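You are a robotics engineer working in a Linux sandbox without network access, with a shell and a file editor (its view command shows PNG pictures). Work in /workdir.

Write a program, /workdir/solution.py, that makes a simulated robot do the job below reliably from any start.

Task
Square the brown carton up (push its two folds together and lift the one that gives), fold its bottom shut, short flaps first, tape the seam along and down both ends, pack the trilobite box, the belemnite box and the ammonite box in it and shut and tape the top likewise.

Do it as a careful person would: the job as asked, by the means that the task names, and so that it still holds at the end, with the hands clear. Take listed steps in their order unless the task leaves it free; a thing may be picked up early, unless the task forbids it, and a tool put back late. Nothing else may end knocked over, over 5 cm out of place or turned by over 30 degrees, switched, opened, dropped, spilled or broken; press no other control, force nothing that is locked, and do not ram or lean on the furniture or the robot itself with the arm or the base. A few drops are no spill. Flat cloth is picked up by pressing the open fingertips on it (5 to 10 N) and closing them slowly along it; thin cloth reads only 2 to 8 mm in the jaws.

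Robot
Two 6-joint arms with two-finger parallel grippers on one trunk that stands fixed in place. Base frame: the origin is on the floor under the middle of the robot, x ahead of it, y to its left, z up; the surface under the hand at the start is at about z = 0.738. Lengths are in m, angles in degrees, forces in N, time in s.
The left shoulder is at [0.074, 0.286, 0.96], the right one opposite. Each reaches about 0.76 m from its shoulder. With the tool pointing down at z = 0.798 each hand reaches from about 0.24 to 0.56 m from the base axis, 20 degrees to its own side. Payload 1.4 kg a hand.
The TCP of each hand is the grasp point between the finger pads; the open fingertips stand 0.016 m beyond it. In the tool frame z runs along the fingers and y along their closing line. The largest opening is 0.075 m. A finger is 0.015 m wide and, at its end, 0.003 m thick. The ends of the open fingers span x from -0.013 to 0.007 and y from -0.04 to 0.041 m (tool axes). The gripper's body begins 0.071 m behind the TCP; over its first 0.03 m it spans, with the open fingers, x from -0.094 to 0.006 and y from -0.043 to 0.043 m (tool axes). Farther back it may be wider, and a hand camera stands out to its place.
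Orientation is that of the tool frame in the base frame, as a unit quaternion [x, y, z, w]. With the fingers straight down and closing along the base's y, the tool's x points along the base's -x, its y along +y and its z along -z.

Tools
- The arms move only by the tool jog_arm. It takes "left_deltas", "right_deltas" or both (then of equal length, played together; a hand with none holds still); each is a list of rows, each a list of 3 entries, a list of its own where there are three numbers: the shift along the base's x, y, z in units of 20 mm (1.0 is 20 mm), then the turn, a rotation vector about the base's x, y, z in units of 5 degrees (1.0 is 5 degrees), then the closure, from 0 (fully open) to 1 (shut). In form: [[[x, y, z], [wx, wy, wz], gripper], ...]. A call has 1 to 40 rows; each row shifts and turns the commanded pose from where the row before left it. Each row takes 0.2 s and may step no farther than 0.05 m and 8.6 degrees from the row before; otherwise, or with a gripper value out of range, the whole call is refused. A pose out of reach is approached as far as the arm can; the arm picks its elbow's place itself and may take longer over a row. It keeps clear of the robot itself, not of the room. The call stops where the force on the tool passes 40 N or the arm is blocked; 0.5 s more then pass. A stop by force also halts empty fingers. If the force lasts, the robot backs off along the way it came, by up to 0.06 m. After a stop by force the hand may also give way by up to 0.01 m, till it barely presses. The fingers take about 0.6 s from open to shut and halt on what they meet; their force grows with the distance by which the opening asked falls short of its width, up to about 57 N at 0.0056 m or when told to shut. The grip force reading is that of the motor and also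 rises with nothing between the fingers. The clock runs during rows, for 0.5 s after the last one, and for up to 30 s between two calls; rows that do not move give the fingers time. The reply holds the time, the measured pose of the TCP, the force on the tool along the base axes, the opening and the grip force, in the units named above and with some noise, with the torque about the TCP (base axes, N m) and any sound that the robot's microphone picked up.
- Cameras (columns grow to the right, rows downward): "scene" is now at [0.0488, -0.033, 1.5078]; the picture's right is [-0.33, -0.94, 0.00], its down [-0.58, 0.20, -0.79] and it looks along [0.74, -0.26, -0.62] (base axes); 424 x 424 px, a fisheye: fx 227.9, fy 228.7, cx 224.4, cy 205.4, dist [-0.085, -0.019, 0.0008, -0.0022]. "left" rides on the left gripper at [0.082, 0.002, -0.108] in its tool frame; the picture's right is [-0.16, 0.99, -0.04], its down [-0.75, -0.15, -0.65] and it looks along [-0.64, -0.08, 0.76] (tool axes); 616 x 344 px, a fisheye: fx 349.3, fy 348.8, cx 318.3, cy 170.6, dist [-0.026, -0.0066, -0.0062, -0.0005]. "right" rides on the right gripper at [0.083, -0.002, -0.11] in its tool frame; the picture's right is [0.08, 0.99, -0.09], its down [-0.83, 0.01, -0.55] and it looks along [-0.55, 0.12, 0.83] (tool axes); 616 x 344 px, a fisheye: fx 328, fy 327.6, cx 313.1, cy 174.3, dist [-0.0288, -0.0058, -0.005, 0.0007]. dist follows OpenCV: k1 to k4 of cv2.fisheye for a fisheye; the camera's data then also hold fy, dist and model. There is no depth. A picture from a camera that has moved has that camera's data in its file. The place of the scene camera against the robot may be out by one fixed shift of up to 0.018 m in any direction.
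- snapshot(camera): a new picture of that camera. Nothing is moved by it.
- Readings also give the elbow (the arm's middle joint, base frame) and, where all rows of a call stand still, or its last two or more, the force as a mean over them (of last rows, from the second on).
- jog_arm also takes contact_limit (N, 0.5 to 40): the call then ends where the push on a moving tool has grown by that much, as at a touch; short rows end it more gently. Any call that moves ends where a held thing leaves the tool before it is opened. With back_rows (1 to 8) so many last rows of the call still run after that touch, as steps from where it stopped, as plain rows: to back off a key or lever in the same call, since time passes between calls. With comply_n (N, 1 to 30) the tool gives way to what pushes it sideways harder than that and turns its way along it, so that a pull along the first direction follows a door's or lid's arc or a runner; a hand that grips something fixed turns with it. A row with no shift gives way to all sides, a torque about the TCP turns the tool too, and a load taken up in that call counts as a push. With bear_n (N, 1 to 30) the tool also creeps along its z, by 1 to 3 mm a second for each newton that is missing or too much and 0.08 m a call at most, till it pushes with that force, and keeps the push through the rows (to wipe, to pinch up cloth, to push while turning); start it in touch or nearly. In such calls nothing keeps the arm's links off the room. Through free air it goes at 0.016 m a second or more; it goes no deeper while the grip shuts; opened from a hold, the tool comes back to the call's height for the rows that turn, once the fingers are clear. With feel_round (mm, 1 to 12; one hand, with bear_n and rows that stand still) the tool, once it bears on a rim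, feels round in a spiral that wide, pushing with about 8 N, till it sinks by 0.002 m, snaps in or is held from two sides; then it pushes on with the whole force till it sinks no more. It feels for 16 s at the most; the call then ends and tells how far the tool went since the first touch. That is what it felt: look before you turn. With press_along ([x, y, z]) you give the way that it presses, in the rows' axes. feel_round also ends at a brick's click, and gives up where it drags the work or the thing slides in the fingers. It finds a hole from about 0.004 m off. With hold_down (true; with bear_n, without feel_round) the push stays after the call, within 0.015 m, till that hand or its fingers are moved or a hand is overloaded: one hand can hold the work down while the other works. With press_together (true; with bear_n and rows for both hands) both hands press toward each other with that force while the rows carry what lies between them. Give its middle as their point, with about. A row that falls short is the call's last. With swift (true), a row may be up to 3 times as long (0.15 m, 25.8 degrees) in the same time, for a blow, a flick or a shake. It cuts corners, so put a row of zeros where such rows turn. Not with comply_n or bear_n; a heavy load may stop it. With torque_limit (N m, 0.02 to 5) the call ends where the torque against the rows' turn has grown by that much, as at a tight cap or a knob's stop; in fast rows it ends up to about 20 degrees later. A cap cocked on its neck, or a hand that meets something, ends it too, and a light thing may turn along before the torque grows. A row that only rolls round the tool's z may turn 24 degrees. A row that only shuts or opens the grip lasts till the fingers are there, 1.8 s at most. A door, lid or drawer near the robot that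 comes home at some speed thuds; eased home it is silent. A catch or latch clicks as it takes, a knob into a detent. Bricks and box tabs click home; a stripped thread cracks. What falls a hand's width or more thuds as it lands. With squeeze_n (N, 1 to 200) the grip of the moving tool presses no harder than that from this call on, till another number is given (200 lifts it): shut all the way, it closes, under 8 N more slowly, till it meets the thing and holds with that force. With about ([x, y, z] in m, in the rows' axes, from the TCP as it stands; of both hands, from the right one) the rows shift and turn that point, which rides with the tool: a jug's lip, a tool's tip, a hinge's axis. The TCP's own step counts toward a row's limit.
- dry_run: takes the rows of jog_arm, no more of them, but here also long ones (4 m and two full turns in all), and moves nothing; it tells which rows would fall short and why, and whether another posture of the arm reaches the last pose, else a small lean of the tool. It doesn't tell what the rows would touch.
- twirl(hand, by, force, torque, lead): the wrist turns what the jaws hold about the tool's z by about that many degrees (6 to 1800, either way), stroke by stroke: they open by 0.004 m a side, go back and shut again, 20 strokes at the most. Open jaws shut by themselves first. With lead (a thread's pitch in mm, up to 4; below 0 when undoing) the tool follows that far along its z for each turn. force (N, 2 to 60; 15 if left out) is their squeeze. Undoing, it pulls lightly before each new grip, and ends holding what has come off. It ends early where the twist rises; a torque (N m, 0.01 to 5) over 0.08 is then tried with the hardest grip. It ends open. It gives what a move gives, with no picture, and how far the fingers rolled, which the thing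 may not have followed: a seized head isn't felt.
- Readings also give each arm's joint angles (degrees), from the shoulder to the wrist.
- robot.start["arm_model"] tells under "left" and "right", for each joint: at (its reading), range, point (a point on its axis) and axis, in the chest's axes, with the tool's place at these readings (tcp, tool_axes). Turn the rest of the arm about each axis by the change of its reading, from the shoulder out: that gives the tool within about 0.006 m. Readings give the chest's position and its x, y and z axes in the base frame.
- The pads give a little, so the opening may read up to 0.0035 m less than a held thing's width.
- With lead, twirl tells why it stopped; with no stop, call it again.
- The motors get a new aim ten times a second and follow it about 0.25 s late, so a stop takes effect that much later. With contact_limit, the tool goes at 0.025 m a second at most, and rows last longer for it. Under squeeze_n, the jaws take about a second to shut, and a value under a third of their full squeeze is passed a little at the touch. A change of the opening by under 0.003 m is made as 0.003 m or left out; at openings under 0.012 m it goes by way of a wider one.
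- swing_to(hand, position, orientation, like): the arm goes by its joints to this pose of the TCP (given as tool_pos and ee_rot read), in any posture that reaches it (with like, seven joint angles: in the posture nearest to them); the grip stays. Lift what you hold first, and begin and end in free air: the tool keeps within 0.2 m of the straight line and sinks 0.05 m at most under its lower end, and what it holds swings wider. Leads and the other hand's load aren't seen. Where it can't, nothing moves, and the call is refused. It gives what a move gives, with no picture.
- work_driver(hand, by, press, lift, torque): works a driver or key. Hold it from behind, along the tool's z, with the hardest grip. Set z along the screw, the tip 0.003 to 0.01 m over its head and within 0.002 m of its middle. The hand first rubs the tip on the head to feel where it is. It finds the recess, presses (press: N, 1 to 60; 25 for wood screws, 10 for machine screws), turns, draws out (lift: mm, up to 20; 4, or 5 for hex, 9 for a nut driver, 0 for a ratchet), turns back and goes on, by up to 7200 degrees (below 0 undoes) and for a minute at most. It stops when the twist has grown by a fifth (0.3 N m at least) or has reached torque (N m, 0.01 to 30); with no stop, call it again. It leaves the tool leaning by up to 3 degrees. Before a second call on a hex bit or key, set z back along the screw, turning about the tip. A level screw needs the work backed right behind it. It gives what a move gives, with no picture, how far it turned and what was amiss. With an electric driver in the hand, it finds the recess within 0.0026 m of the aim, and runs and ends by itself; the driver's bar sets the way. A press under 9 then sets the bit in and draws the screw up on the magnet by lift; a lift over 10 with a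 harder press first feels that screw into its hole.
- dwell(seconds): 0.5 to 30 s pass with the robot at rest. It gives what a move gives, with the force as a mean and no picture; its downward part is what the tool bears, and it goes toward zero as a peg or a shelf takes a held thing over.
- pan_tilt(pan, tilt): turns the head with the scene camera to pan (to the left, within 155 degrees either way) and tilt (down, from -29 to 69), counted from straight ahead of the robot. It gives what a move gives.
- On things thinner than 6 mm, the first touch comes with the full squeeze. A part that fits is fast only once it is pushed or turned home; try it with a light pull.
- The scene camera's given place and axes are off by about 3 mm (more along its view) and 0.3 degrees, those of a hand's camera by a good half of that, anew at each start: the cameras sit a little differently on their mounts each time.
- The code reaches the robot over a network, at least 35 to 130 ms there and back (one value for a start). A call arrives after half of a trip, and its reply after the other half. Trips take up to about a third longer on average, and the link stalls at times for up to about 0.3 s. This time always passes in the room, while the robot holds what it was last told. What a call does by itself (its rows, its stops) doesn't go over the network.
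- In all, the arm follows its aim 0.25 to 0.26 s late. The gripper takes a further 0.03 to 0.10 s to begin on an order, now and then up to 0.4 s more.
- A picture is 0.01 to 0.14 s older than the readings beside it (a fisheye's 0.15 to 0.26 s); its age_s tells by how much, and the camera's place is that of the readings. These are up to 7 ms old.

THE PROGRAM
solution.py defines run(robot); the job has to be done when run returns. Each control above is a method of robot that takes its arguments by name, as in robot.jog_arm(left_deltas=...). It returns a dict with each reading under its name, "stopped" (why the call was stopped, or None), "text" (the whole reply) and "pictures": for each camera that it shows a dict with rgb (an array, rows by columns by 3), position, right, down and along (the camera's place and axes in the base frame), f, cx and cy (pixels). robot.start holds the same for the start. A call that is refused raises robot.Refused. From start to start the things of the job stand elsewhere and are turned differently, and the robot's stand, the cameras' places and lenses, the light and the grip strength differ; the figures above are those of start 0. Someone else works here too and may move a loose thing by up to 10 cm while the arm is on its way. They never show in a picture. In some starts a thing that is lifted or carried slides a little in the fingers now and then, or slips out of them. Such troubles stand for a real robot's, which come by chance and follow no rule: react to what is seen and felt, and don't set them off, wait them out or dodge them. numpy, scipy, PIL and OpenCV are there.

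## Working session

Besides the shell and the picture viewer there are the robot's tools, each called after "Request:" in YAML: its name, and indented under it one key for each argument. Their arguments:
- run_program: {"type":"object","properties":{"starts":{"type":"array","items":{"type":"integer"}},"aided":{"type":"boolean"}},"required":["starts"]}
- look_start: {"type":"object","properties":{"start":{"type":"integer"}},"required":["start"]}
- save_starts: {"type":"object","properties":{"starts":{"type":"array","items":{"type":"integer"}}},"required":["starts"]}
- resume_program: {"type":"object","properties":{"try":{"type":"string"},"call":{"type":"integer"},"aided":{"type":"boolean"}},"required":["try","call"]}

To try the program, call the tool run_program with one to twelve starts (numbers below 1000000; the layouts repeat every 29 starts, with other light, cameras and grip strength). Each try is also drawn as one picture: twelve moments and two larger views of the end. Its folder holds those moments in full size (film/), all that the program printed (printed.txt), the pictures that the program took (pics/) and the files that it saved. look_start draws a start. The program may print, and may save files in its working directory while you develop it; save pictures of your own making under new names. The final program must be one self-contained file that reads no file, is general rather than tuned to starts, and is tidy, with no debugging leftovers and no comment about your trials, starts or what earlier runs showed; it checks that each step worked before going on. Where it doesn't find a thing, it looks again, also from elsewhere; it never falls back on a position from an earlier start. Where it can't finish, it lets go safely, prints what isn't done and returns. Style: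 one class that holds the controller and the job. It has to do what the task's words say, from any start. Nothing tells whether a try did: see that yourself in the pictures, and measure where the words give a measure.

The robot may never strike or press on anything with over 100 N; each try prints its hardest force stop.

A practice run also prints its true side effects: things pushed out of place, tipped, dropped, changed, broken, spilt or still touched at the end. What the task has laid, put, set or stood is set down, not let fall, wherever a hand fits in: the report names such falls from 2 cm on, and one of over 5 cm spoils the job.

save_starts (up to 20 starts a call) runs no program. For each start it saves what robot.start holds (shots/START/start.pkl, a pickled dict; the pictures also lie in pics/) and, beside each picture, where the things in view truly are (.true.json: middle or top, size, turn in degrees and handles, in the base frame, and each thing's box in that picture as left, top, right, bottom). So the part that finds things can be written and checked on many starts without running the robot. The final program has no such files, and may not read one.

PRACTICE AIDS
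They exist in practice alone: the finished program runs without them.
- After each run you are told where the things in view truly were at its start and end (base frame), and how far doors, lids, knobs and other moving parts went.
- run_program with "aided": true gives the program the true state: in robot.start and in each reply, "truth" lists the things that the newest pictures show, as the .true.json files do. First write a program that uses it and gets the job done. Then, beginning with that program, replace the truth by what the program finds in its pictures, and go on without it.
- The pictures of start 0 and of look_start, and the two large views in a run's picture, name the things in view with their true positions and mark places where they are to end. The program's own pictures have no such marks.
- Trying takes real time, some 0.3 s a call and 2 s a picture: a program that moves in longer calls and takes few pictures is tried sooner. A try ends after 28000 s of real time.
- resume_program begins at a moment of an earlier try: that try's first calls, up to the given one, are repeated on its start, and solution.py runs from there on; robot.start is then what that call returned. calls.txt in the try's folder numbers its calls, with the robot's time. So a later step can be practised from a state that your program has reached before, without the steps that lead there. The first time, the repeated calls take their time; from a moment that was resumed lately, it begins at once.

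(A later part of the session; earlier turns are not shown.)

View /tmp/a.png

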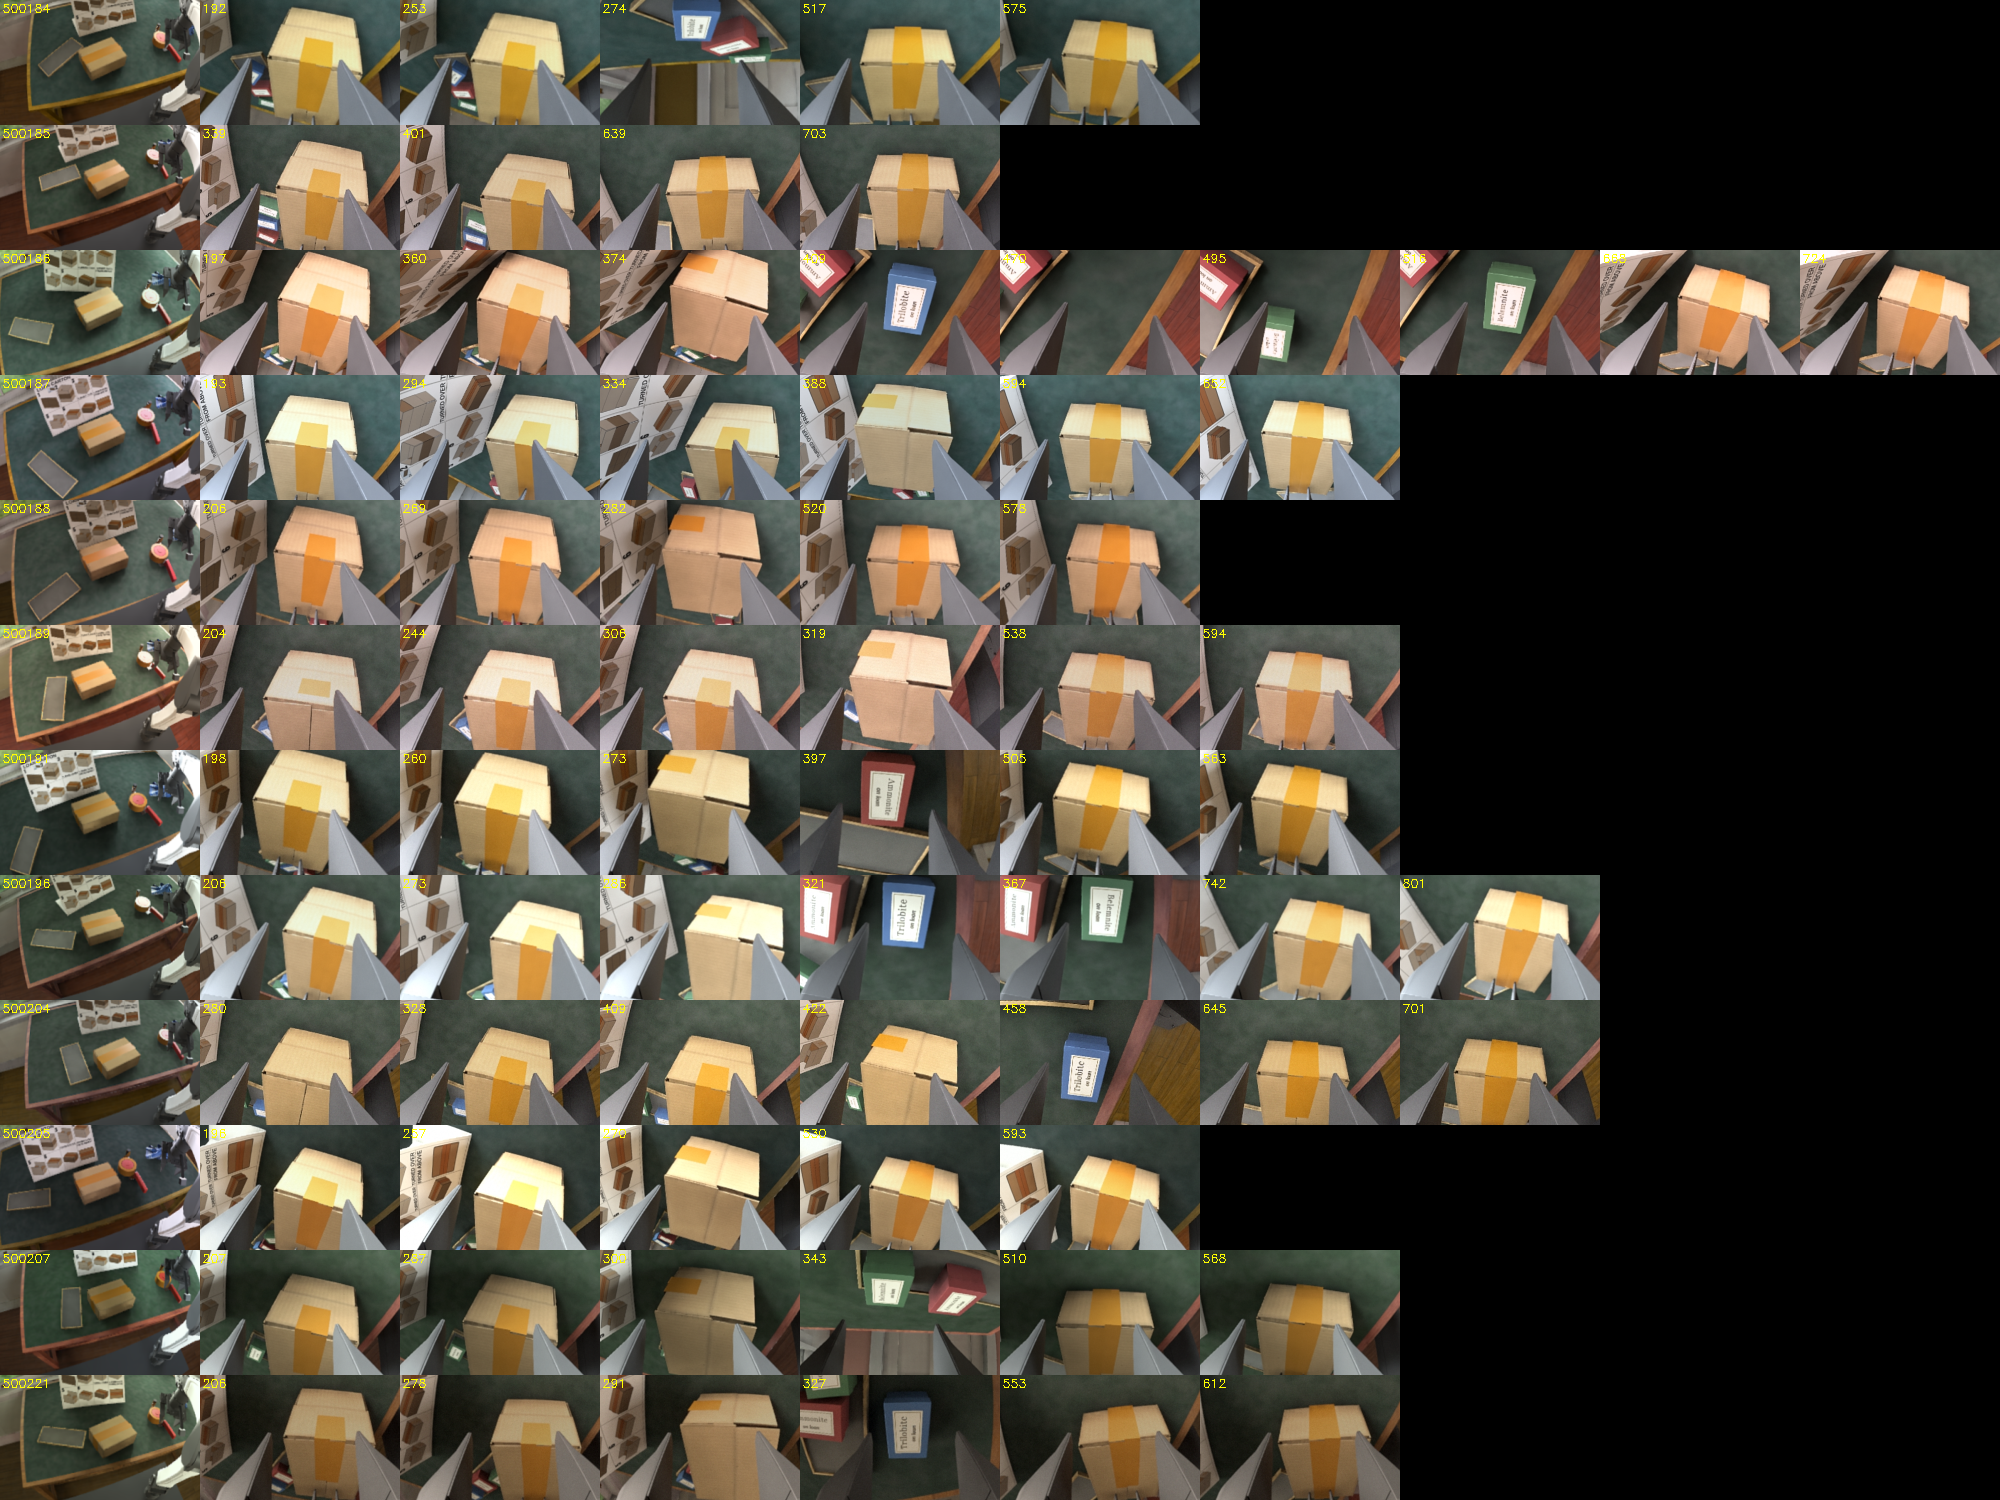

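```bash
cd /workdir && cat dev/stops.py; python3 dev/stops.py 161; for d in runs/161_*; do echo "$d: $(grep swing_to $d/calls.txt | cut -c1-14 | tr '\n' ' ')"; done; head -3 runs/161_start500184/calls.txt
```

```text
import cv2,numpy as np,glob,sys
ims=[]
def add(f,t):
    im=cv2.imread(f); im=cv2.resize(im[70:330,60:400] if 'scene' in f else im[:,83:533],(272,208)); cv2.putText(im,t,(2,14),0,0.5,(0,255,255),1); ims.append(im)
for d in sorted(glob.glob(f'runs/{sys.argv[1]}_*')):
    calls=[l.split() for l in open(d+'/calls.txt')]; pics=[f for f in sorted(glob.glob(d+'/pics/*.png')) if '/000_' not in f]
    snaps=[int(c[0]) for c in calls if c[-1]=='snapshot']; last=-9
    for c in calls:
        if c[-1]=='swing_to':
            n=int(c[0])
            if n-last>3:
                i=np.searchsorted(snaps,n)
                for j in (i-1,i,i+1): j=min(j,len(pics)-1); add(pics[j],f'{d[-3:]} stop {n} pic {snaps[j]}')
            last=n
for f in sys.argv[2:]: add(f,f[-24:])
while len(ims)%6: ims.append(ims[0]*0)
cv2.imwrite('/tmp/a.png',np.vstack([np.hstack(ims[i:i+6]) for i in range(0,len(ims),6)]))
runs/161_start500184: 42 78.6 s swin 160 316.9 s sw 219 434.4 s sw 361 679.3 s sw 362 680.1 s sw 
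runs/161_start500185: 151 313.0 s sw 152 313.9 s sw 207 451.0 s sw 208 451.8 s sw 
runs/161_start500186: 208 406.1 s sw 209 406.8 s sw 222 441.2 s sw 223 441.9 s sw 266 537.9 s sw 267 538.6 s sw 
runs/161_start500187: 
runs/161_start500188: 427 798.1 s sw 428 798.8 s sw 447 829.5 s sw 563 1037.2 s s 
runs/161_start500189: 
runs/161_start500191: 
runs/161_start500196: 482 892.1 s sw 483 892.9 s sw 649 1296.0 s s 650 1296.7 s s 
runs/161_start500204: 
runs/161_start500205: 330 649.2 s sw 331 650.0 s sw 
runs/161_start500207: 
runs/161_start500221: 529 1049.8 s s 530 1050.7 s s 
1 4.7 s jog_arm
2 6.1 s pan_tilt
3 6.1 s snapshot
```

View /tmp/a.png

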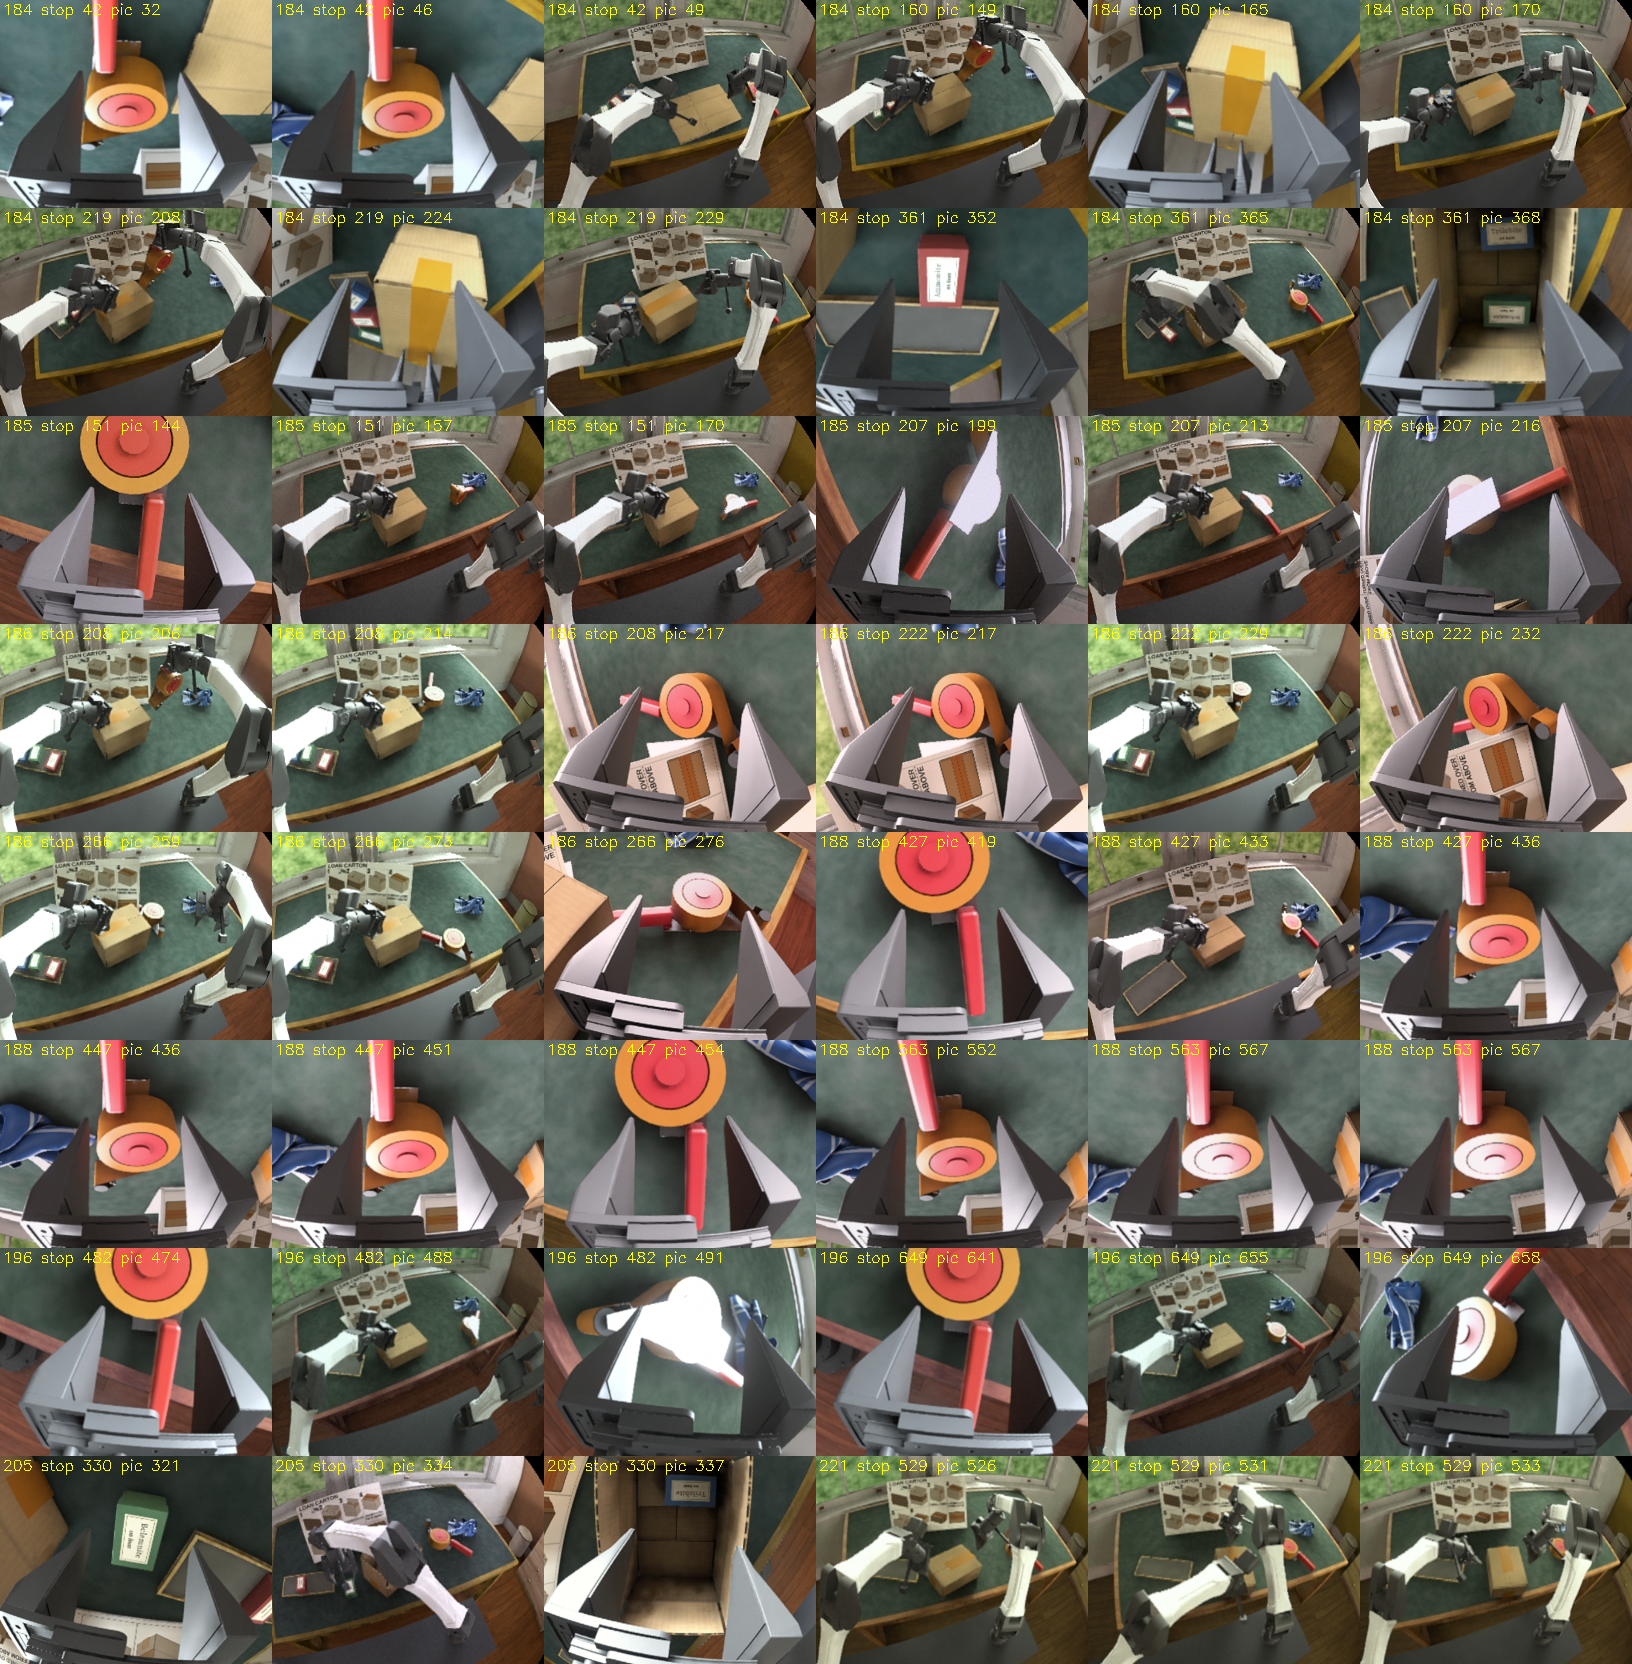

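```bash
cd /workdir && cmp solution.py /tmp/final_161.py && echo same; grep -n -E "open\(|imwrite|imread|pickle|np\.save|np\.load|print\(" solution.py; grep -n -i -E "#.*(start |starts|trial|run |runs|earlier|debug|todo)" solution.py; grep -n -E "^class |^def run|^import|^from" solution.py; python3 -m pyflakes solution.py 2>/dev/null | head; sed -n 1,30p solution.py; sed -n 2345,2380p solution.py
```

```text
same
1165:    def is_open(self, view):
1529:        if self.is_open(view):
1566:            if self.is_open(view):
2375:            print(f"Stopped: {troubles[0]}. Not done: {', '.join(name for name, _ in steps)}.")
158:# The things. The carton's x runs along its short walls and its y along its long walls, from the middle of its foot.
165:# The gun's x runs from its handle to its roller; z points up from its middle as it lies.
8:from collections import namedtuple
9:from contextlib import suppress
10:from functools import partial
11:from itertools import product
13:import cv2
14:import numpy as np
15:from scipy.optimize import least_squares
567:class Trouble(Exception):
571:class Slip(Trouble):
575:class Packer:
2378:def run(robot):
"""Square a flat carton up, fold and tape its bottom, pack three specimen boxes in it, and fold and tape its top.

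The arms are soft and their readings are off, so they are first calibrated from their cameras' views of the flat carton.
From then on a model of the joints turns a wanted pose and push into a commanded pose, and the scene camera follows the
carton by its outline. A place is (x, y, z, heading) in the base frame; a shape is a list of boxes (centre, axes, half size).
Each seam gets two strips of tape that run up an end wall and overlap in the middle; the carton is turned between them.
"""
from collections import namedtuple
from contextlib import suppress
from functools import partial
from itertools import product

import cv2
import numpy as np
from scipy.optimize import least_squares

# The arms: lengths in m, angles in degrees, torques in N m.
SIDE = {"left": -1.0, "right": 1.0}
MATE = {"left": "right", "right": "left"}
UPPER_ARM, FOREARM, WRIST = 0.264, np.array([0.245, 0.0, 0.06]), 0.074
HAND = np.array([0.044, 0.0, 0.1663])
JOINT_LOW = np.array([-120, -40, 28, -85, 8, -116.0])
JOINT_HIGH = np.array([120, 112, 170, 85, 172, 116.0])
COMPLIANCE = np.array([0.72, 0.72, 0.72, 5.7, 5.7, 5.7])
FLEX = np.array([0.0, 0.06, 0.15, 0.45, 0.9, 0.9])
FRICTION = np.array([0.45, 1.1, 0.75, 0.75, 0.8, 0.6])
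TIP = np.array([-0.003, 0.0, 0.016])
TCP = np.zeros(3)
CAMERA, GAZE = np.array([[0.082, 0.0, -0.109], [-0.582, 0.0, 0.813]])
OPENING = 0.075
                ("tipping the carton over", partial(self.tip, AWAY)), ("standing it upright", self.set_upright),
                *[(f"packing the {name} box", partial(self.pack, name)) for name in SPECIMENS],
                *shutting("top"), ("putting the tape gun back", lambda: self.carry_gun(self.gun_home))]

    def withdraw(self):
        """Put back what is held, let go of the carton and take the hands away."""
        for hand in SIDE:
            with suppress(Trouble, self.robot.Refused):
                self.nudge(hand, TCP)
                if hand in self.taken:
                    self.put_down(hand, *self.taken[hand][2])
                else:
                    self.jaws(hand, max(self.width(hand), 0.03))
                    self.nudge(hand, 0.02 * Z - 0.04 * self.aim[hand][1][:, 2])
                self.rest(hand)

    def work(self):
        """Do the steps in turn. After trouble, take the hands away, look again and take the step up anew."""
        steps, troubles = self.steps(), []
        while steps and len(troubles) < 3:
            try:
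                if troubles and self.spot is not None:
                    self.track()
                steps[0][1]()
                steps, troubles = steps[1:], []
            except (Trouble, self.robot.Refused) as trouble:
                troubles.append(trouble)
            if troubles or not steps:
                self.withdraw()
        if steps:
            print(f"Stopped: {troubles[0]}. Not done: {', '.join(name for name, _ in steps)}.")


def run(robot):
    Packer(robot).work()
```

Request:
run_program:
  starts: [500193,500194,500195,500197,500198,500199,500200,500201,500202,500203,500206,500208]

```text
start 500193: the program ran to its end; ended at 1254 s after 667 calls; force stops 0; side effects: none; picture: runs/162_start500193/film.png
truly, at the start (base frame, m): brown carton middle [0.326, 0.002, 0.735], turned -89.0 degrees; trilobite box middle [0.413, 0.177, 0.759], turned 69.0 degrees; brown carton inside top [0.287, 0.001, 0.806], turned -89.0 degrees; belemnite box middle [0.506, 0.15, 0.759], turned 80.0 degrees; ammonite box middle [0.336, 0.209, 0.759], turned -120.0 degrees; brown carton front bottom flap middle [0.245, 0.0, 0.735], turned to 0.0 degrees (shut 90.0, open 0.0); brown carton left bottom flap middle [0.248, 0.03, 0.741], turned to 0.0 degrees (shut 90.0, open 0.0); brown carton left wall middle [0.325, 0.032, 0.741], turned to 2.0 degrees (shut 90.0, open 0.0); brown carton back bottom flap middle [0.249, -0.14, 0.743], turned to 0.0 degrees (shut 90.0, open 0.0); brown carton back wall middle [0.33, -0.138, 0.743], turned to 178.0 degrees (shut 90.0, open 0.0); loan board middle [0.421, 0.18, 0.738], turned -106.0 degrees; brown carton left top flap middle [0.403, 0.034, 0.741], turned to 0.0 degrees (shut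 90.0, open 0.0); brown carton front top flap middle [0.408, 0.004, 0.735], turned to 0.0 degrees (shut 90.0, open 0.0); brown carton back top flap middle [0.411, -0.136, 0.743], turned to 0.0 degrees (shut 90.0, open 0.0); carton leaflet middle [0.691, -0.106, 0.865], turned -87.0 degrees
truly, at the end (base frame, m): brown carton middle [0.524, -0.182, 0.78], turned -81.0 degrees; ammonite box middle [0.474, -0.198, 0.756], turned -171.0 degrees; red tape gun middle [0.404, -0.419, 0.762], turned -8.0 degrees; brown carton right top flap middle [0.462, -0.262, 0.822], turned to 90.0 degrees (shut 90.0, open 0.0); brown carton right wall middle [0.469, -0.297, 0.78], turned to 87.3 degrees (shut 90.0, open 0.0); brown carton back top flap middle [0.418, -0.205, 0.826], turned to 90.3 degrees (shut 90.0, open 0.0); brown carton back wall middle [0.383, -0.211, 0.78], turned to 92.7 degrees (shut 90.0, open 0.0); brown carton front top flap middle [0.488, -0.187, 0.826], turned to 90.3 degrees (shut 90.0, open 0.0); brown carton left top flap middle [0.444, -0.131, 0.822], turned to 90.0 degrees (shut 90.0, open 0.0); loan board middle [0.421, 0.18, 0.738], turned -106.0 degrees; polishing cloth middle [0.554, -0.671, 0.76], its own corners [[0.536, -0.658, 0.734], [0.585, -0.761, 0.741], [0.57, -0.609, 0.785], [0.563, -0.551, 0.734]], 19% lying open; brown carton left wall middle [0.437, -0.096, 0.78], turned to 87.3 degrees (shut 90.0, open 0.0)
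truly, parts that move: brown carton front bottom flap turns from 90 (shut) to 0 (open) degrees: 0 at the start, -1 to 90.4 on the way, 90 at the end; brown carton left bottom flap turns from 90 (shut) to 0 (open) degrees: 0 at the start, 0 to 116.8 on the way, 89.7 at the end; brown carton left wall turns from 90 (shut) to 0 (open) degrees: 2 at the start, 2 to 135 on the way, 87.3 at the end; brown carton back bottom flap turns from 90 (shut) to 0 (open) degrees: 0 at the start, -4.4 to 90.4 on the way, 90 at the end; brown carton back wall turns from 90 (shut) to 0 (open) degrees: 178 at the start, 45 to 178 on the way, 92.7 at the end; brown carton left top flap turns from 90 (shut) to 0 (open) degrees: 0 at the start, 0 to 112 on the way, 90 at the end; brown carton front top flap turns from 90 (shut) to 0 (open) degrees: 0 at the start, -3.1 to 90.4 on the way, 90.3 at the end; brown carton back top flap turns from 90 (shut) to 0 (open) degrees: 0 at the start, -10 to 90.4 on the way, 90.3 at the end

start 500194: the program ran to its end; ended at 1079 s after 570 calls; force stops 0; side effects: none; picture: runs/162_start500194/film.png
truly, at the start (base frame, m): brown carton middle [0.363, -0.082, 0.747], turned -69.0 degrees; trilobite box middle [0.529, 0.13, 0.772], turned -80.0 degrees; brown carton inside top [0.326, -0.096, 0.819], turned -69.0 degrees; belemnite box middle [0.454, 0.141, 0.772], turned 92.0 degrees; ammonite box middle [0.37, 0.155, 0.772], turned 78.0 degrees; loan board middle [0.446, 0.152, 0.752], turned 81.0 degrees; brown carton left bottom flap middle [0.28, -0.081, 0.754], turned to 0.0 degrees (shut 90.0, open 0.0); brown carton front bottom flap middle [0.287, -0.11, 0.747], turned to 0.0 degrees (shut 90.0, open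 0.0); brown carton left wall middle [0.352, -0.054, 0.754], turned to 2.0 degrees (shut 90.0, open 0.0); brown carton back bottom flap middle [0.337, -0.241, 0.756], turned to 0.0 degrees (shut 90.0, open 0.0); brown carton left top flap middle [0.425, -0.026, 0.754], turned to 0.0 degrees (shut 90.0, open 0.0); brown carton back wall middle [0.413, -0.213, 0.756], turned to 178.0 degrees (shut 90.0, open 0.0); brown carton front top flap middle [0.439, -0.053, 0.747], turned to 0.0 degrees (shut 90.0, open 0.0); brown carton back top flap middle [0.489, -0.184, 0.756], turned to 0.0 degrees (shut 90.0, open 0.0); red tape gun middle [0.378, -0.459, 0.775], turned 23.0 degrees
truly, at the end (base frame, m): brown carton middle [0.531, -0.187, 0.793], turned -83.0 degrees; ammonite box middle [0.475, -0.197, 0.767], turned -174.0 degrees; red tape gun middle [0.376, -0.461, 0.775], turned 23.0 degrees; brown carton right top flap middle [0.467, -0.263, 0.835], turned to 90.0 degrees (shut 90.0, open 0.0); brown carton right wall middle [0.472, -0.298, 0.793], turned to 88.7 degrees (shut 90.0, open 0.0); brown carton back top flap middle [0.424, -0.203, 0.838], turned to 90.3 degrees (shut 90.0, open 0.0); brown carton back wall middle [0.389, -0.207, 0.793], turned to 91.3 degrees (shut 90.0, open 0.0); brown carton right bottom flap middle [0.467, -0.263, 0.751], turned to 89.7 degrees (shut 90.0, open 0.0); brown carton front top flap middle [0.496, -0.191, 0.838], turned to 90.3 degrees (shut 90.0, open 0.0); brown carton left top flap middle [0.452, -0.131, 0.835], turned to 90.0 degrees (shut 90.0, open 0.0); loan board middle [0.446, 0.152, 0.752], turned 81.0 degrees; polishing cloth middle [0.487, -0.745, 0.773], its own corners [[0.472, -0.729, 0.747], [0.505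, -0.838, 0.754], [0.512, -0.686, 0.798], [0.513, -0.628, 0.746]], 19% lying open; brown carton left wall middle [0.447, -0.096, 0.793], turned to 88.7 degrees (shut 90.0, open 0.0)
truly, parts that move: brown carton left bottom flap turns from 90 (shut) to 0 (open) degrees: 0 at the start, 0 to 114.9 on the way, 89.7 at the end; brown carton front bottom flap turns from 90 (shut) to 0 (open) degrees: 0 at the start, -0.1 to 90.4 on the way, 90 at the end; brown carton left wall turns from 90 (shut) to 0 (open) degrees: 2 at the start, 2 to 135 on the way, 88.7 at the end; brown carton back bottom flap turns from 90 (shut) to 0 (open) degrees: 0 at the start, -4 to 90.4 on the way, 90 at the end; brown carton left top flap turns from 90 (shut) to 0 (open) degrees: 0 at the start, 0 to 114.3 on the way, 90 at the end; brown carton back wall turns from 90 (shut) to 0 (open) degrees: 178 at the start, 45 to 178 on the way, 91.3 at the end; brown carton front top flap turns from 90 (shut) to 0 (open) degrees: 0 at the start, -2.5 to 90.4 on the way, 90.3 at the end; brown carton back top flap turns from 90 (shut) to 0 (open) degrees: 0 at the start, -7.7 to 90.4 on the way, 90.3 at the end

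start 500195: the program ran to its end; ended at 1136 s after 592 calls; force stops 0; side effects: none; picture: runs/162_start500195/film.png
truly, at the start (base frame, m): brown carton middle [0.498, -0.193, 0.733], turned -107.0 degrees; trilobite box middle [0.527, 0.188, 0.756], turned -55.0 degrees; brown carton inside top [0.461, -0.181, 0.805], turned -107.0 degrees; belemnite box middle [0.475, 0.028, 0.756], turned 168.0 degrees; ammonite box middle [0.489, 0.098, 0.756], turned 160.0 degrees; brown carton left bottom flap middle [0.433, -0.141, 0.739], turned to 0.0 degrees (shut 90.0, open 0.0); brown carton front bottom flap middle [0.421, -0.169, 0.733], turned to 0.0 degrees (shut 90.0, open 0.0); brown carton left wall middle [0.507, -0.164, 0.739], turned to 2.0 degrees (shut 90.0, open 0.0); brown carton back bottom flap middle [0.38, -0.303, 0.742], turned to 0.0 degrees (shut 90.0, open 0.0); brown carton right bottom flap middle [0.375, -0.333, 0.736], turned to -0.0 degrees (shut 90.0, open 0.0); brown carton back wall middle [0.458, -0.327, 0.742], turned to 178.0 degrees (shut 90.0, open 0.0); brown carton left top flap middle [0.581, -0.186, 0.739], turned to 0.0 degrees (shut 90.0, open 0.0); brown carton front top flap middle [0.576, -0.216, 0.733], turned to 0.0 degrees (shut 90.0, open 0.0); brown carton back top flap middle [0.536, -0.35, 0.742], turned to 0.0 degrees (shut 90.0, open 0.0); loan board middle [0.501, 0.108, 0.737], turned -18.0 degrees
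truly, at the end (base frame, m): brown carton middle [0.565, -0.198, 0.779], turned -84.0 degrees; ammonite box middle [0.507, -0.207, 0.752], turned -172.0 degrees; brown carton right top flap middle [0.5, -0.274, 0.821], turned to 90.0 degrees (shut 90.0, open 0.0); brown carton back top flap middle [0.459, -0.215, 0.824], turned to 90.3 degrees (shut 90.0, open 0.0); brown carton right wall middle [0.505, -0.31, 0.779], turned to 87.9 degrees (shut 90.0, open 0.0); brown carton back wall middle [0.423, -0.218, 0.779], turned to 92.1 degrees (shut 90.0, open 0.0); red tape gun middle [0.5, -0.596, 0.76], turned -3.0 degrees; brown carton front top flap middle [0.53, -0.202, 0.824], turned to 90.3 degrees (shut 90.0, open 0.0); brown carton back bottom flap middle [0.459, -0.215, 0.733], turned to 90.0 degrees (shut 90.0, open 0.0); brown carton left top flap middle [0.488, -0.142, 0.821], turned to 90.0 degrees (shut 90.0, open 0.0); brown carton front bottom flap middle [0.53, -0.202, 0.733], turned to 90.0 degrees (shut 90.0, open 0.0)
truly, parts that move: brown carton left bottom flap turns from 90 (shut) to 0 (open) degrees: 0 at the start, -0.6 to 112.2 on the way, 89.7 at the end; brown carton front bottom flap turns from 90 (shut) to 0 (open) degrees: 0 at the start, -1.5 to 90.4 on the way, 90 at the end; brown carton left wall turns from 90 (shut) to 0 (open) degrees: 2 at the start, 2 to 135 on the way, 87.9 at the end; brown carton back bottom flap turns from 90 (shut) to 0 (open) degrees: 0 at the start, -7.1 to 90.4 on the way, 90 at the end; brown carton right bottom flap turns from 90 (shut) to 0 (open) degrees: -0 at the start, -0 to 118.4 on the way, 89.7 at the end; brown carton back wall turns from 90 (shut) to 0 (open) degrees: 178 at the start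, 45 to 178 on the way, 92.1 at the end; brown carton left top flap turns from 90 (shut) to 0 (open) degrees: 0 at the start, 0 to 114.2 on the way, 90 at the end; brown carton front top flap turns from 90 (shut) to 0 (open) degrees: 0 at the start, -2 to 90.4 on the way, 90.3 at the end

start 500197: the program ran to its end; ended at 935 s after 504 calls; force stops 0; side effects: none; picture: runs/162_start500197/film.png
truly, at the start (base frame, m): brown carton middle [0.332, -0.206, 0.745], turned -66.0 degrees; trilobite box middle [0.439, 0.026, 0.77], turned -91.0 degrees; brown carton inside top [0.296, -0.222, 0.817], turned -66.0 degrees; belemnite box middle [0.358, 0.02, 0.77], turned 78.0 degrees; ammonite box middle [0.263, 0.024, 0.77], turned -103.0 degrees; brown carton left bottom flap middle [0.249, -0.211, 0.751], turned to 0.0 degrees (shut 90.0, open 0.0); brown carton front bottom flap middle [0.258, -0.24, 0.745], turned to 0.0 degrees (shut 90.0, open 0.0); brown carton left wall middle [0.319, -0.179, 0.751], turned to 2.0 degrees (shut 90.0, open 0.0); loan board middle [0.35, 0.023, 0.75], turned -97.0 degrees; brown carton back bottom flap middle [0.316, -0.367, 0.754], turned to 0.0 degrees (shut 90.0, open 0.0); brown carton back wall middle [0.39, -0.333, 0.754], turned to 178.0 degrees (shut 90.0, open 0.0); brown carton left top flap middle [0.39, -0.146, 0.751], turned to 0.0 degrees (shut 90.0, open 0.0); brown carton front top flap middle [0.406, -0.172, 0.745], turned to 0.0 degrees (shut 90.0, open 0.0); brown carton back top flap middle [0.464, -0.3, 0.754], turned to 0.0 degrees (shut 90.0, open 0.0); carton leaflet middle [0.653, -0.329, 0.876], turned -87.0 degrees; red tape gun middle [0.294, -0.609, 0.772],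 turned 6.0 degrees
truly, at the end (base frame, m): brown carton middle [0.493, -0.214, 0.791], turned -83.0 degrees; trilobite box middle [0.434, -0.16, 0.768], turned 9.0 degrees; brown carton inside top [0.422, -0.223, 0.751], turned -83.0 degrees; belemnite box middle [0.446, -0.285, 0.768], turned -175.0 degrees; ammonite box middle [0.439, -0.223, 0.765], turned 6.0 degrees; brown carton right top flap middle [0.429, -0.291, 0.832], turned to 90.0 degrees (shut 90.0, open 0.0); red tape gun middle [0.297, -0.61, 0.772], turned 7.0 degrees; brown carton right wall middle [0.435, -0.327, 0.791], turned to 88.0 degrees (shut 90.0, open 0.0); brown carton back top flap middle [0.386, -0.232, 0.836], turned to 90.3 degrees (shut 90.0, open 0.0); brown carton back wall middle [0.351, -0.237, 0.791], turned to 92.0 degrees (shut 90.0, open 0.0); brown carton front top flap middle [0.457, -0.219, 0.836], turned to 90.3 degrees (shut 90.0, open 0.0); brown carton back bottom flap middle [0.386, -0.232, 0.745], turned to 90.0 degrees (shut 90.0, open 0.0); brown carton left top flap middle [0.415, -0.16, 0.832], turned to 90.0 degrees (shut 90.0, open 0.0); brown carton front bottom flap middle [0.457, -0.219, 0.745], turned to 90.0 degrees (shut 90.0, open 0.0); brown carton left bottom flap middle [0.415, -0.16, 0.749], turned to 89.7 degrees (shut 90.0, open 0.0); brown carton left wall middle [0.409, -0.124, 0.791], turned to 88.0 degrees (shut 90.0, open 0.0)
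truly, parts that move: brown carton left bottom flap turns from 90 (shut) to 0 (open) degrees: 0 at the start, 0 to 109.1 on the way, 89.7 at the end; brown carton front bottom flap turns from 90 (shut) to 0 (open) degrees: 0 at the start, 0 to 90.4 on the way, 90 at the end; brown carton left wall turns from 90 (shut) to 0 (open) degrees: 2 at the start, 2 to 135 on the way, 88 at the end; brown carton back bottom flap turns from 90 (shut) to 0 (open) degrees: 0 at the start, -7.5 to 90.4 on the way, 90 at the end; brown carton back wall turns from 90 (shut) to 0 (open) degrees: 178 at the start, 45 to 178 on the way, 92 at the end; brown carton left top flap turns from 90 (shut) to 0 (open) degrees: 0 at the start, 0 to 111.4 on the way, 90 at the end; brown carton front top flap turns from 90 (shut) to 0 (open) degrees: 0 at the start, -2.9 to 90.4 on the way, 90.3 at the end; brown carton back top flap turns from 90 (shut) to 0 (open) degrees: 0 at the start, -12.1 to 90.4 on the way, 90.3 at the end

start 500198: the program ran to its end; ended at 1018 s after 528 calls; force stops 0; side effects: none; picture: runs/162_start500198/film.png
truly, at the start (base frame, m): brown carton middle [0.322, -0.213, 0.744], turned -88.0 degrees; trilobite box middle [0.426, -0.037, 0.769], turned 37.0 degrees; brown carton inside top [0.283, -0.214, 0.815], turned -88.0 degrees; belemnite box middle [0.347, -0.005, 0.769], turned 65.0 degrees; ammonite box middle [0.281, 0.032, 0.769], turned -108.0 degrees; brown carton back wall middle [0.327, -0.352, 0.752], turned to 178.0 degrees (shut 90.0, open 0.0); brown carton back top flap middle [0.408, -0.35, 0.752], turned to 0.0 degrees (shut 90.0, open 0.0); loan board middle [0.347, -0.005, 0.748], turned -112.0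 degrees; brown carton back bottom flap middle [0.246, -0.355, 0.752], turned to 0.0 degrees (shut 90.0, open 0.0); brown carton front top flap middle [0.404, -0.21, 0.744], turned to 0.0 degrees (shut 90.0, open 0.0); brown carton left wall middle [0.321, -0.182, 0.75], turned to 2.0 degrees (shut 90.0, open 0.0); brown carton left top flap middle [0.399, -0.18, 0.75], turned to 0.0 degrees (shut 90.0, open 0.0); brown carton front bottom flap middle [0.241, -0.215, 0.744], turned to 0.0 degrees (shut 90.0, open 0.0); brown carton left bottom flap middle [0.244, -0.185, 0.75], turned to 0.0 degrees (shut 90.0, open 0.0); carton leaflet middle [0.638, -0.354, 0.875], turned -109.0 degrees; red tape gun middle [0.284, -0.607, 0.771], turned -14.0 degrees
truly, at the end (base frame, m): brown carton middle [0.487, -0.249, 0.789], turned -87.0 degrees; trilobite box middle [0.431, -0.19, 0.768], turned -177.0 degrees; brown carton inside top [0.415, -0.253, 0.75], turned -87.0 degrees; belemnite box middle [0.44, -0.318, 0.768], turned -177.0 degrees; ammonite box middle [0.436, -0.254, 0.764], turned 4.0 degrees; brown carton right top flap middle [0.417, -0.323, 0.831], turned to 90.0 degrees (shut 90.0, open 0.0); brown carton back top flap middle [0.379, -0.262, 0.835], turned to 90.3 degrees (shut 90.0, open 0.0); brown carton right wall middle [0.421, -0.358, 0.789], turned to 87.2 degrees (shut 90.0, open 0.0); red tape gun middle [0.285, -0.611, 0.771], turned -14.0 degrees; brown carton back wall middle [0.344, -0.264, 0.789], turned to 92.8 degrees (shut 90.0, open 0.0); brown carton front top flap middle [0.451, -0.251, 0.835], turned to 90.3 degrees (shut 90.0, open 0.0); brown carton back bottom flap middle [0.379, -0.262, 0.744], turned to 90.0 degrees (shut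 90.0, open 0.0); brown carton left top flap middle [0.413, -0.19, 0.831], turned to 90.0 degrees (shut 90.0, open 0.0); brown carton front bottom flap middle [0.451, -0.251, 0.744], turned to 90.0 degrees (shut 90.0, open 0.0); brown carton left wall middle [0.409, -0.155, 0.789], turned to 87.2 degrees (shut 90.0, open 0.0); brown carton left bottom flap middle [0.413, -0.19, 0.747], turned to 89.7 degrees (shut 90.0, open 0.0)
truly, parts that move: brown carton back wall turns from 90 (shut) to 0 (open) degrees: 178 at the start, 45 to 178 on the way, 92.8 at the end; brown carton back top flap turns from 90 (shut) to 0 (open) degrees: 0 at the start, -4.3 to 90.4 on the way, 90.3 at the end; brown carton back bottom flap turns from 90 (shut) to 0 (open) degrees: 0 at the start, -6.7 to 90.4 on the way, 90 at the end; brown carton front top flap turns from 90 (shut) to 0 (open) degrees: 0 at the start, -2.1 to 90.4 on the way, 90.3 at the end; brown carton left wall turns from 90 (shut) to 0 (open) degrees: 2 at the start, 2 to 135 on the way, 87.2 at the end; brown carton left top flap turns from 90 (shut) to 0 (open) degrees: 0 at the start, 0 to 110.2 on the way, 90 at the end; brown carton front bottom flap turns from 90 (shut) to 0 (open) degrees: 0 at the start, -0.9 to 90.4 on the way, 90 at the end; brown carton left bottom flap turns from 90 (shut) to 0 (open) degrees: 0 at the start, 0 to 107.3 on the way, 89.7 at the end

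start 500199: the program ran to its end; ended at 985 s after 523 calls; force stops 0; side effects: none; picture: runs/162_start500199/film.png
truly, at the start (base frame, m): brown carton middle [0.446, -0.199, 0.737], turned -116.0 degrees; trilobite box middle [0.294, 0.064, 0.763], turned -103.0 degrees; brown carton inside top [0.41, -0.182, 0.809], turned -116.0 degrees; belemnite box middle [0.387, 0.063, 0.763], turned 100.0 degrees; ammonite box middle [0.455, 0.067, 0.763], turned 98.0 degrees; brown carton front bottom flap middle [0.372, -0.164, 0.737], turned to 0.0 degrees (shut 90.0, open 0.0); brown carton left bottom flap middle [0.389, -0.138, 0.743], turned to 0.0 degrees (shut 90.0, open 0.0); brown carton back bottom flap middle [0.311, -0.29, 0.746], turned to 0.0 degrees (shut 90.0, open 0.0); brown carton right bottom flap middle [0.301, -0.318, 0.739], turned to -0.0 degrees (shut 90.0, open 0.0); brown carton left wall middle [0.459, -0.172, 0.743], turned to 2.0 degrees (shut 90.0, open 0.0); brown carton back wall middle [0.384, -0.325, 0.746], turned to 178.0 degrees (shut 90.0, open 0.0); brown carton left top flap middle [0.528, -0.206, 0.743], turned to 0.0 degrees (shut 90.0, open 0.0); brown carton front top flap middle [0.519, -0.235, 0.737], turned to 0.0 degrees (shut 90.0, open 0.0); loan board middle [0.376, 0.062, 0.741], turned 94.0 degrees; brown carton back top flap middle [0.457, -0.361, 0.746], turned to 0.0 degrees (shut 90.0, open 0.0)
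truly, at the end (base frame, m): brown carton middle [0.531, -0.195, 0.782], turned -89.0 degrees; ammonite box middle [0.473, -0.2, 0.758], turned 3.0 degrees; brown carton right top flap middle [0.458, -0.265, 0.824], turned to 90.0 degrees (shut 90.0, open 0.0); brown carton right wall middle [0.46, -0.3, 0.782], turned to 87.4 degrees (shut 90.0, open 0.0); red tape gun middle [0.395, -0.626, 0.764], turned -20.0 degrees; brown carton back top flap middle [0.423, -0.202, 0.828], turned to 90.3 degrees (shut 90.0, open 0.0); brown carton back wall middle [0.387, -0.203, 0.782], turned to 92.6 degrees (shut 90.0, open 0.0); brown carton front top flap middle [0.495, -0.195, 0.828], turned to 90.2 degrees (shut 90.0, open 0.0); brown carton back bottom flap middle [0.423, -0.202, 0.737], turned to 90.0 degrees (shut 90.0, open 0.0); brown carton left top flap middle [0.459, -0.132, 0.824], turned to 90.0 degrees (shut 90.0, open 0.0)
truly, parts that move: brown carton front bottom flap turns from 90 (shut) to 0 (open) degrees: 0 at the start, 0 to 90.4 on the way, 90 at the end; brown carton left bottom flap turns from 90 (shut) to 0 (open) degrees: 0 at the start, 0 to 111.9 on the way, 89.7 at the end; brown carton back bottom flap turns from 90 (shut) to 0 (open) degrees: 0 at the start, -8.1 to 90.4 on the way, 90 at the end; brown carton right bottom flap turns from 90 (shut) to 0 (open) degrees: -0 at the start, -0 to 115.1 on the way, 89.7 at the end; brown carton left wall turns from 90 (shut) to 0 (open) degrees: 2 at the start, 2 to 135 on the way, 87.4 at the end; brown carton back wall turns from 90 (shut) to 0 (open) degrees: 178 at the start, 45 to 178 on the way, 92.6 at the end; brown carton left top flap turns from 90 (shut) to 0 (open) degrees: 0 at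 the start, 0 to 110.6 on the way, 90 at the end; brown carton front top flap turns from 90 (shut) to 0 (open) degrees: 0 at the start, -4 to 90.4 on the way, 90.2 at the end

start 500200: the program ran to its end; ended at 1026 s after 543 calls; force stops 0; side effects: none; picture: runs/162_start500200/film.png
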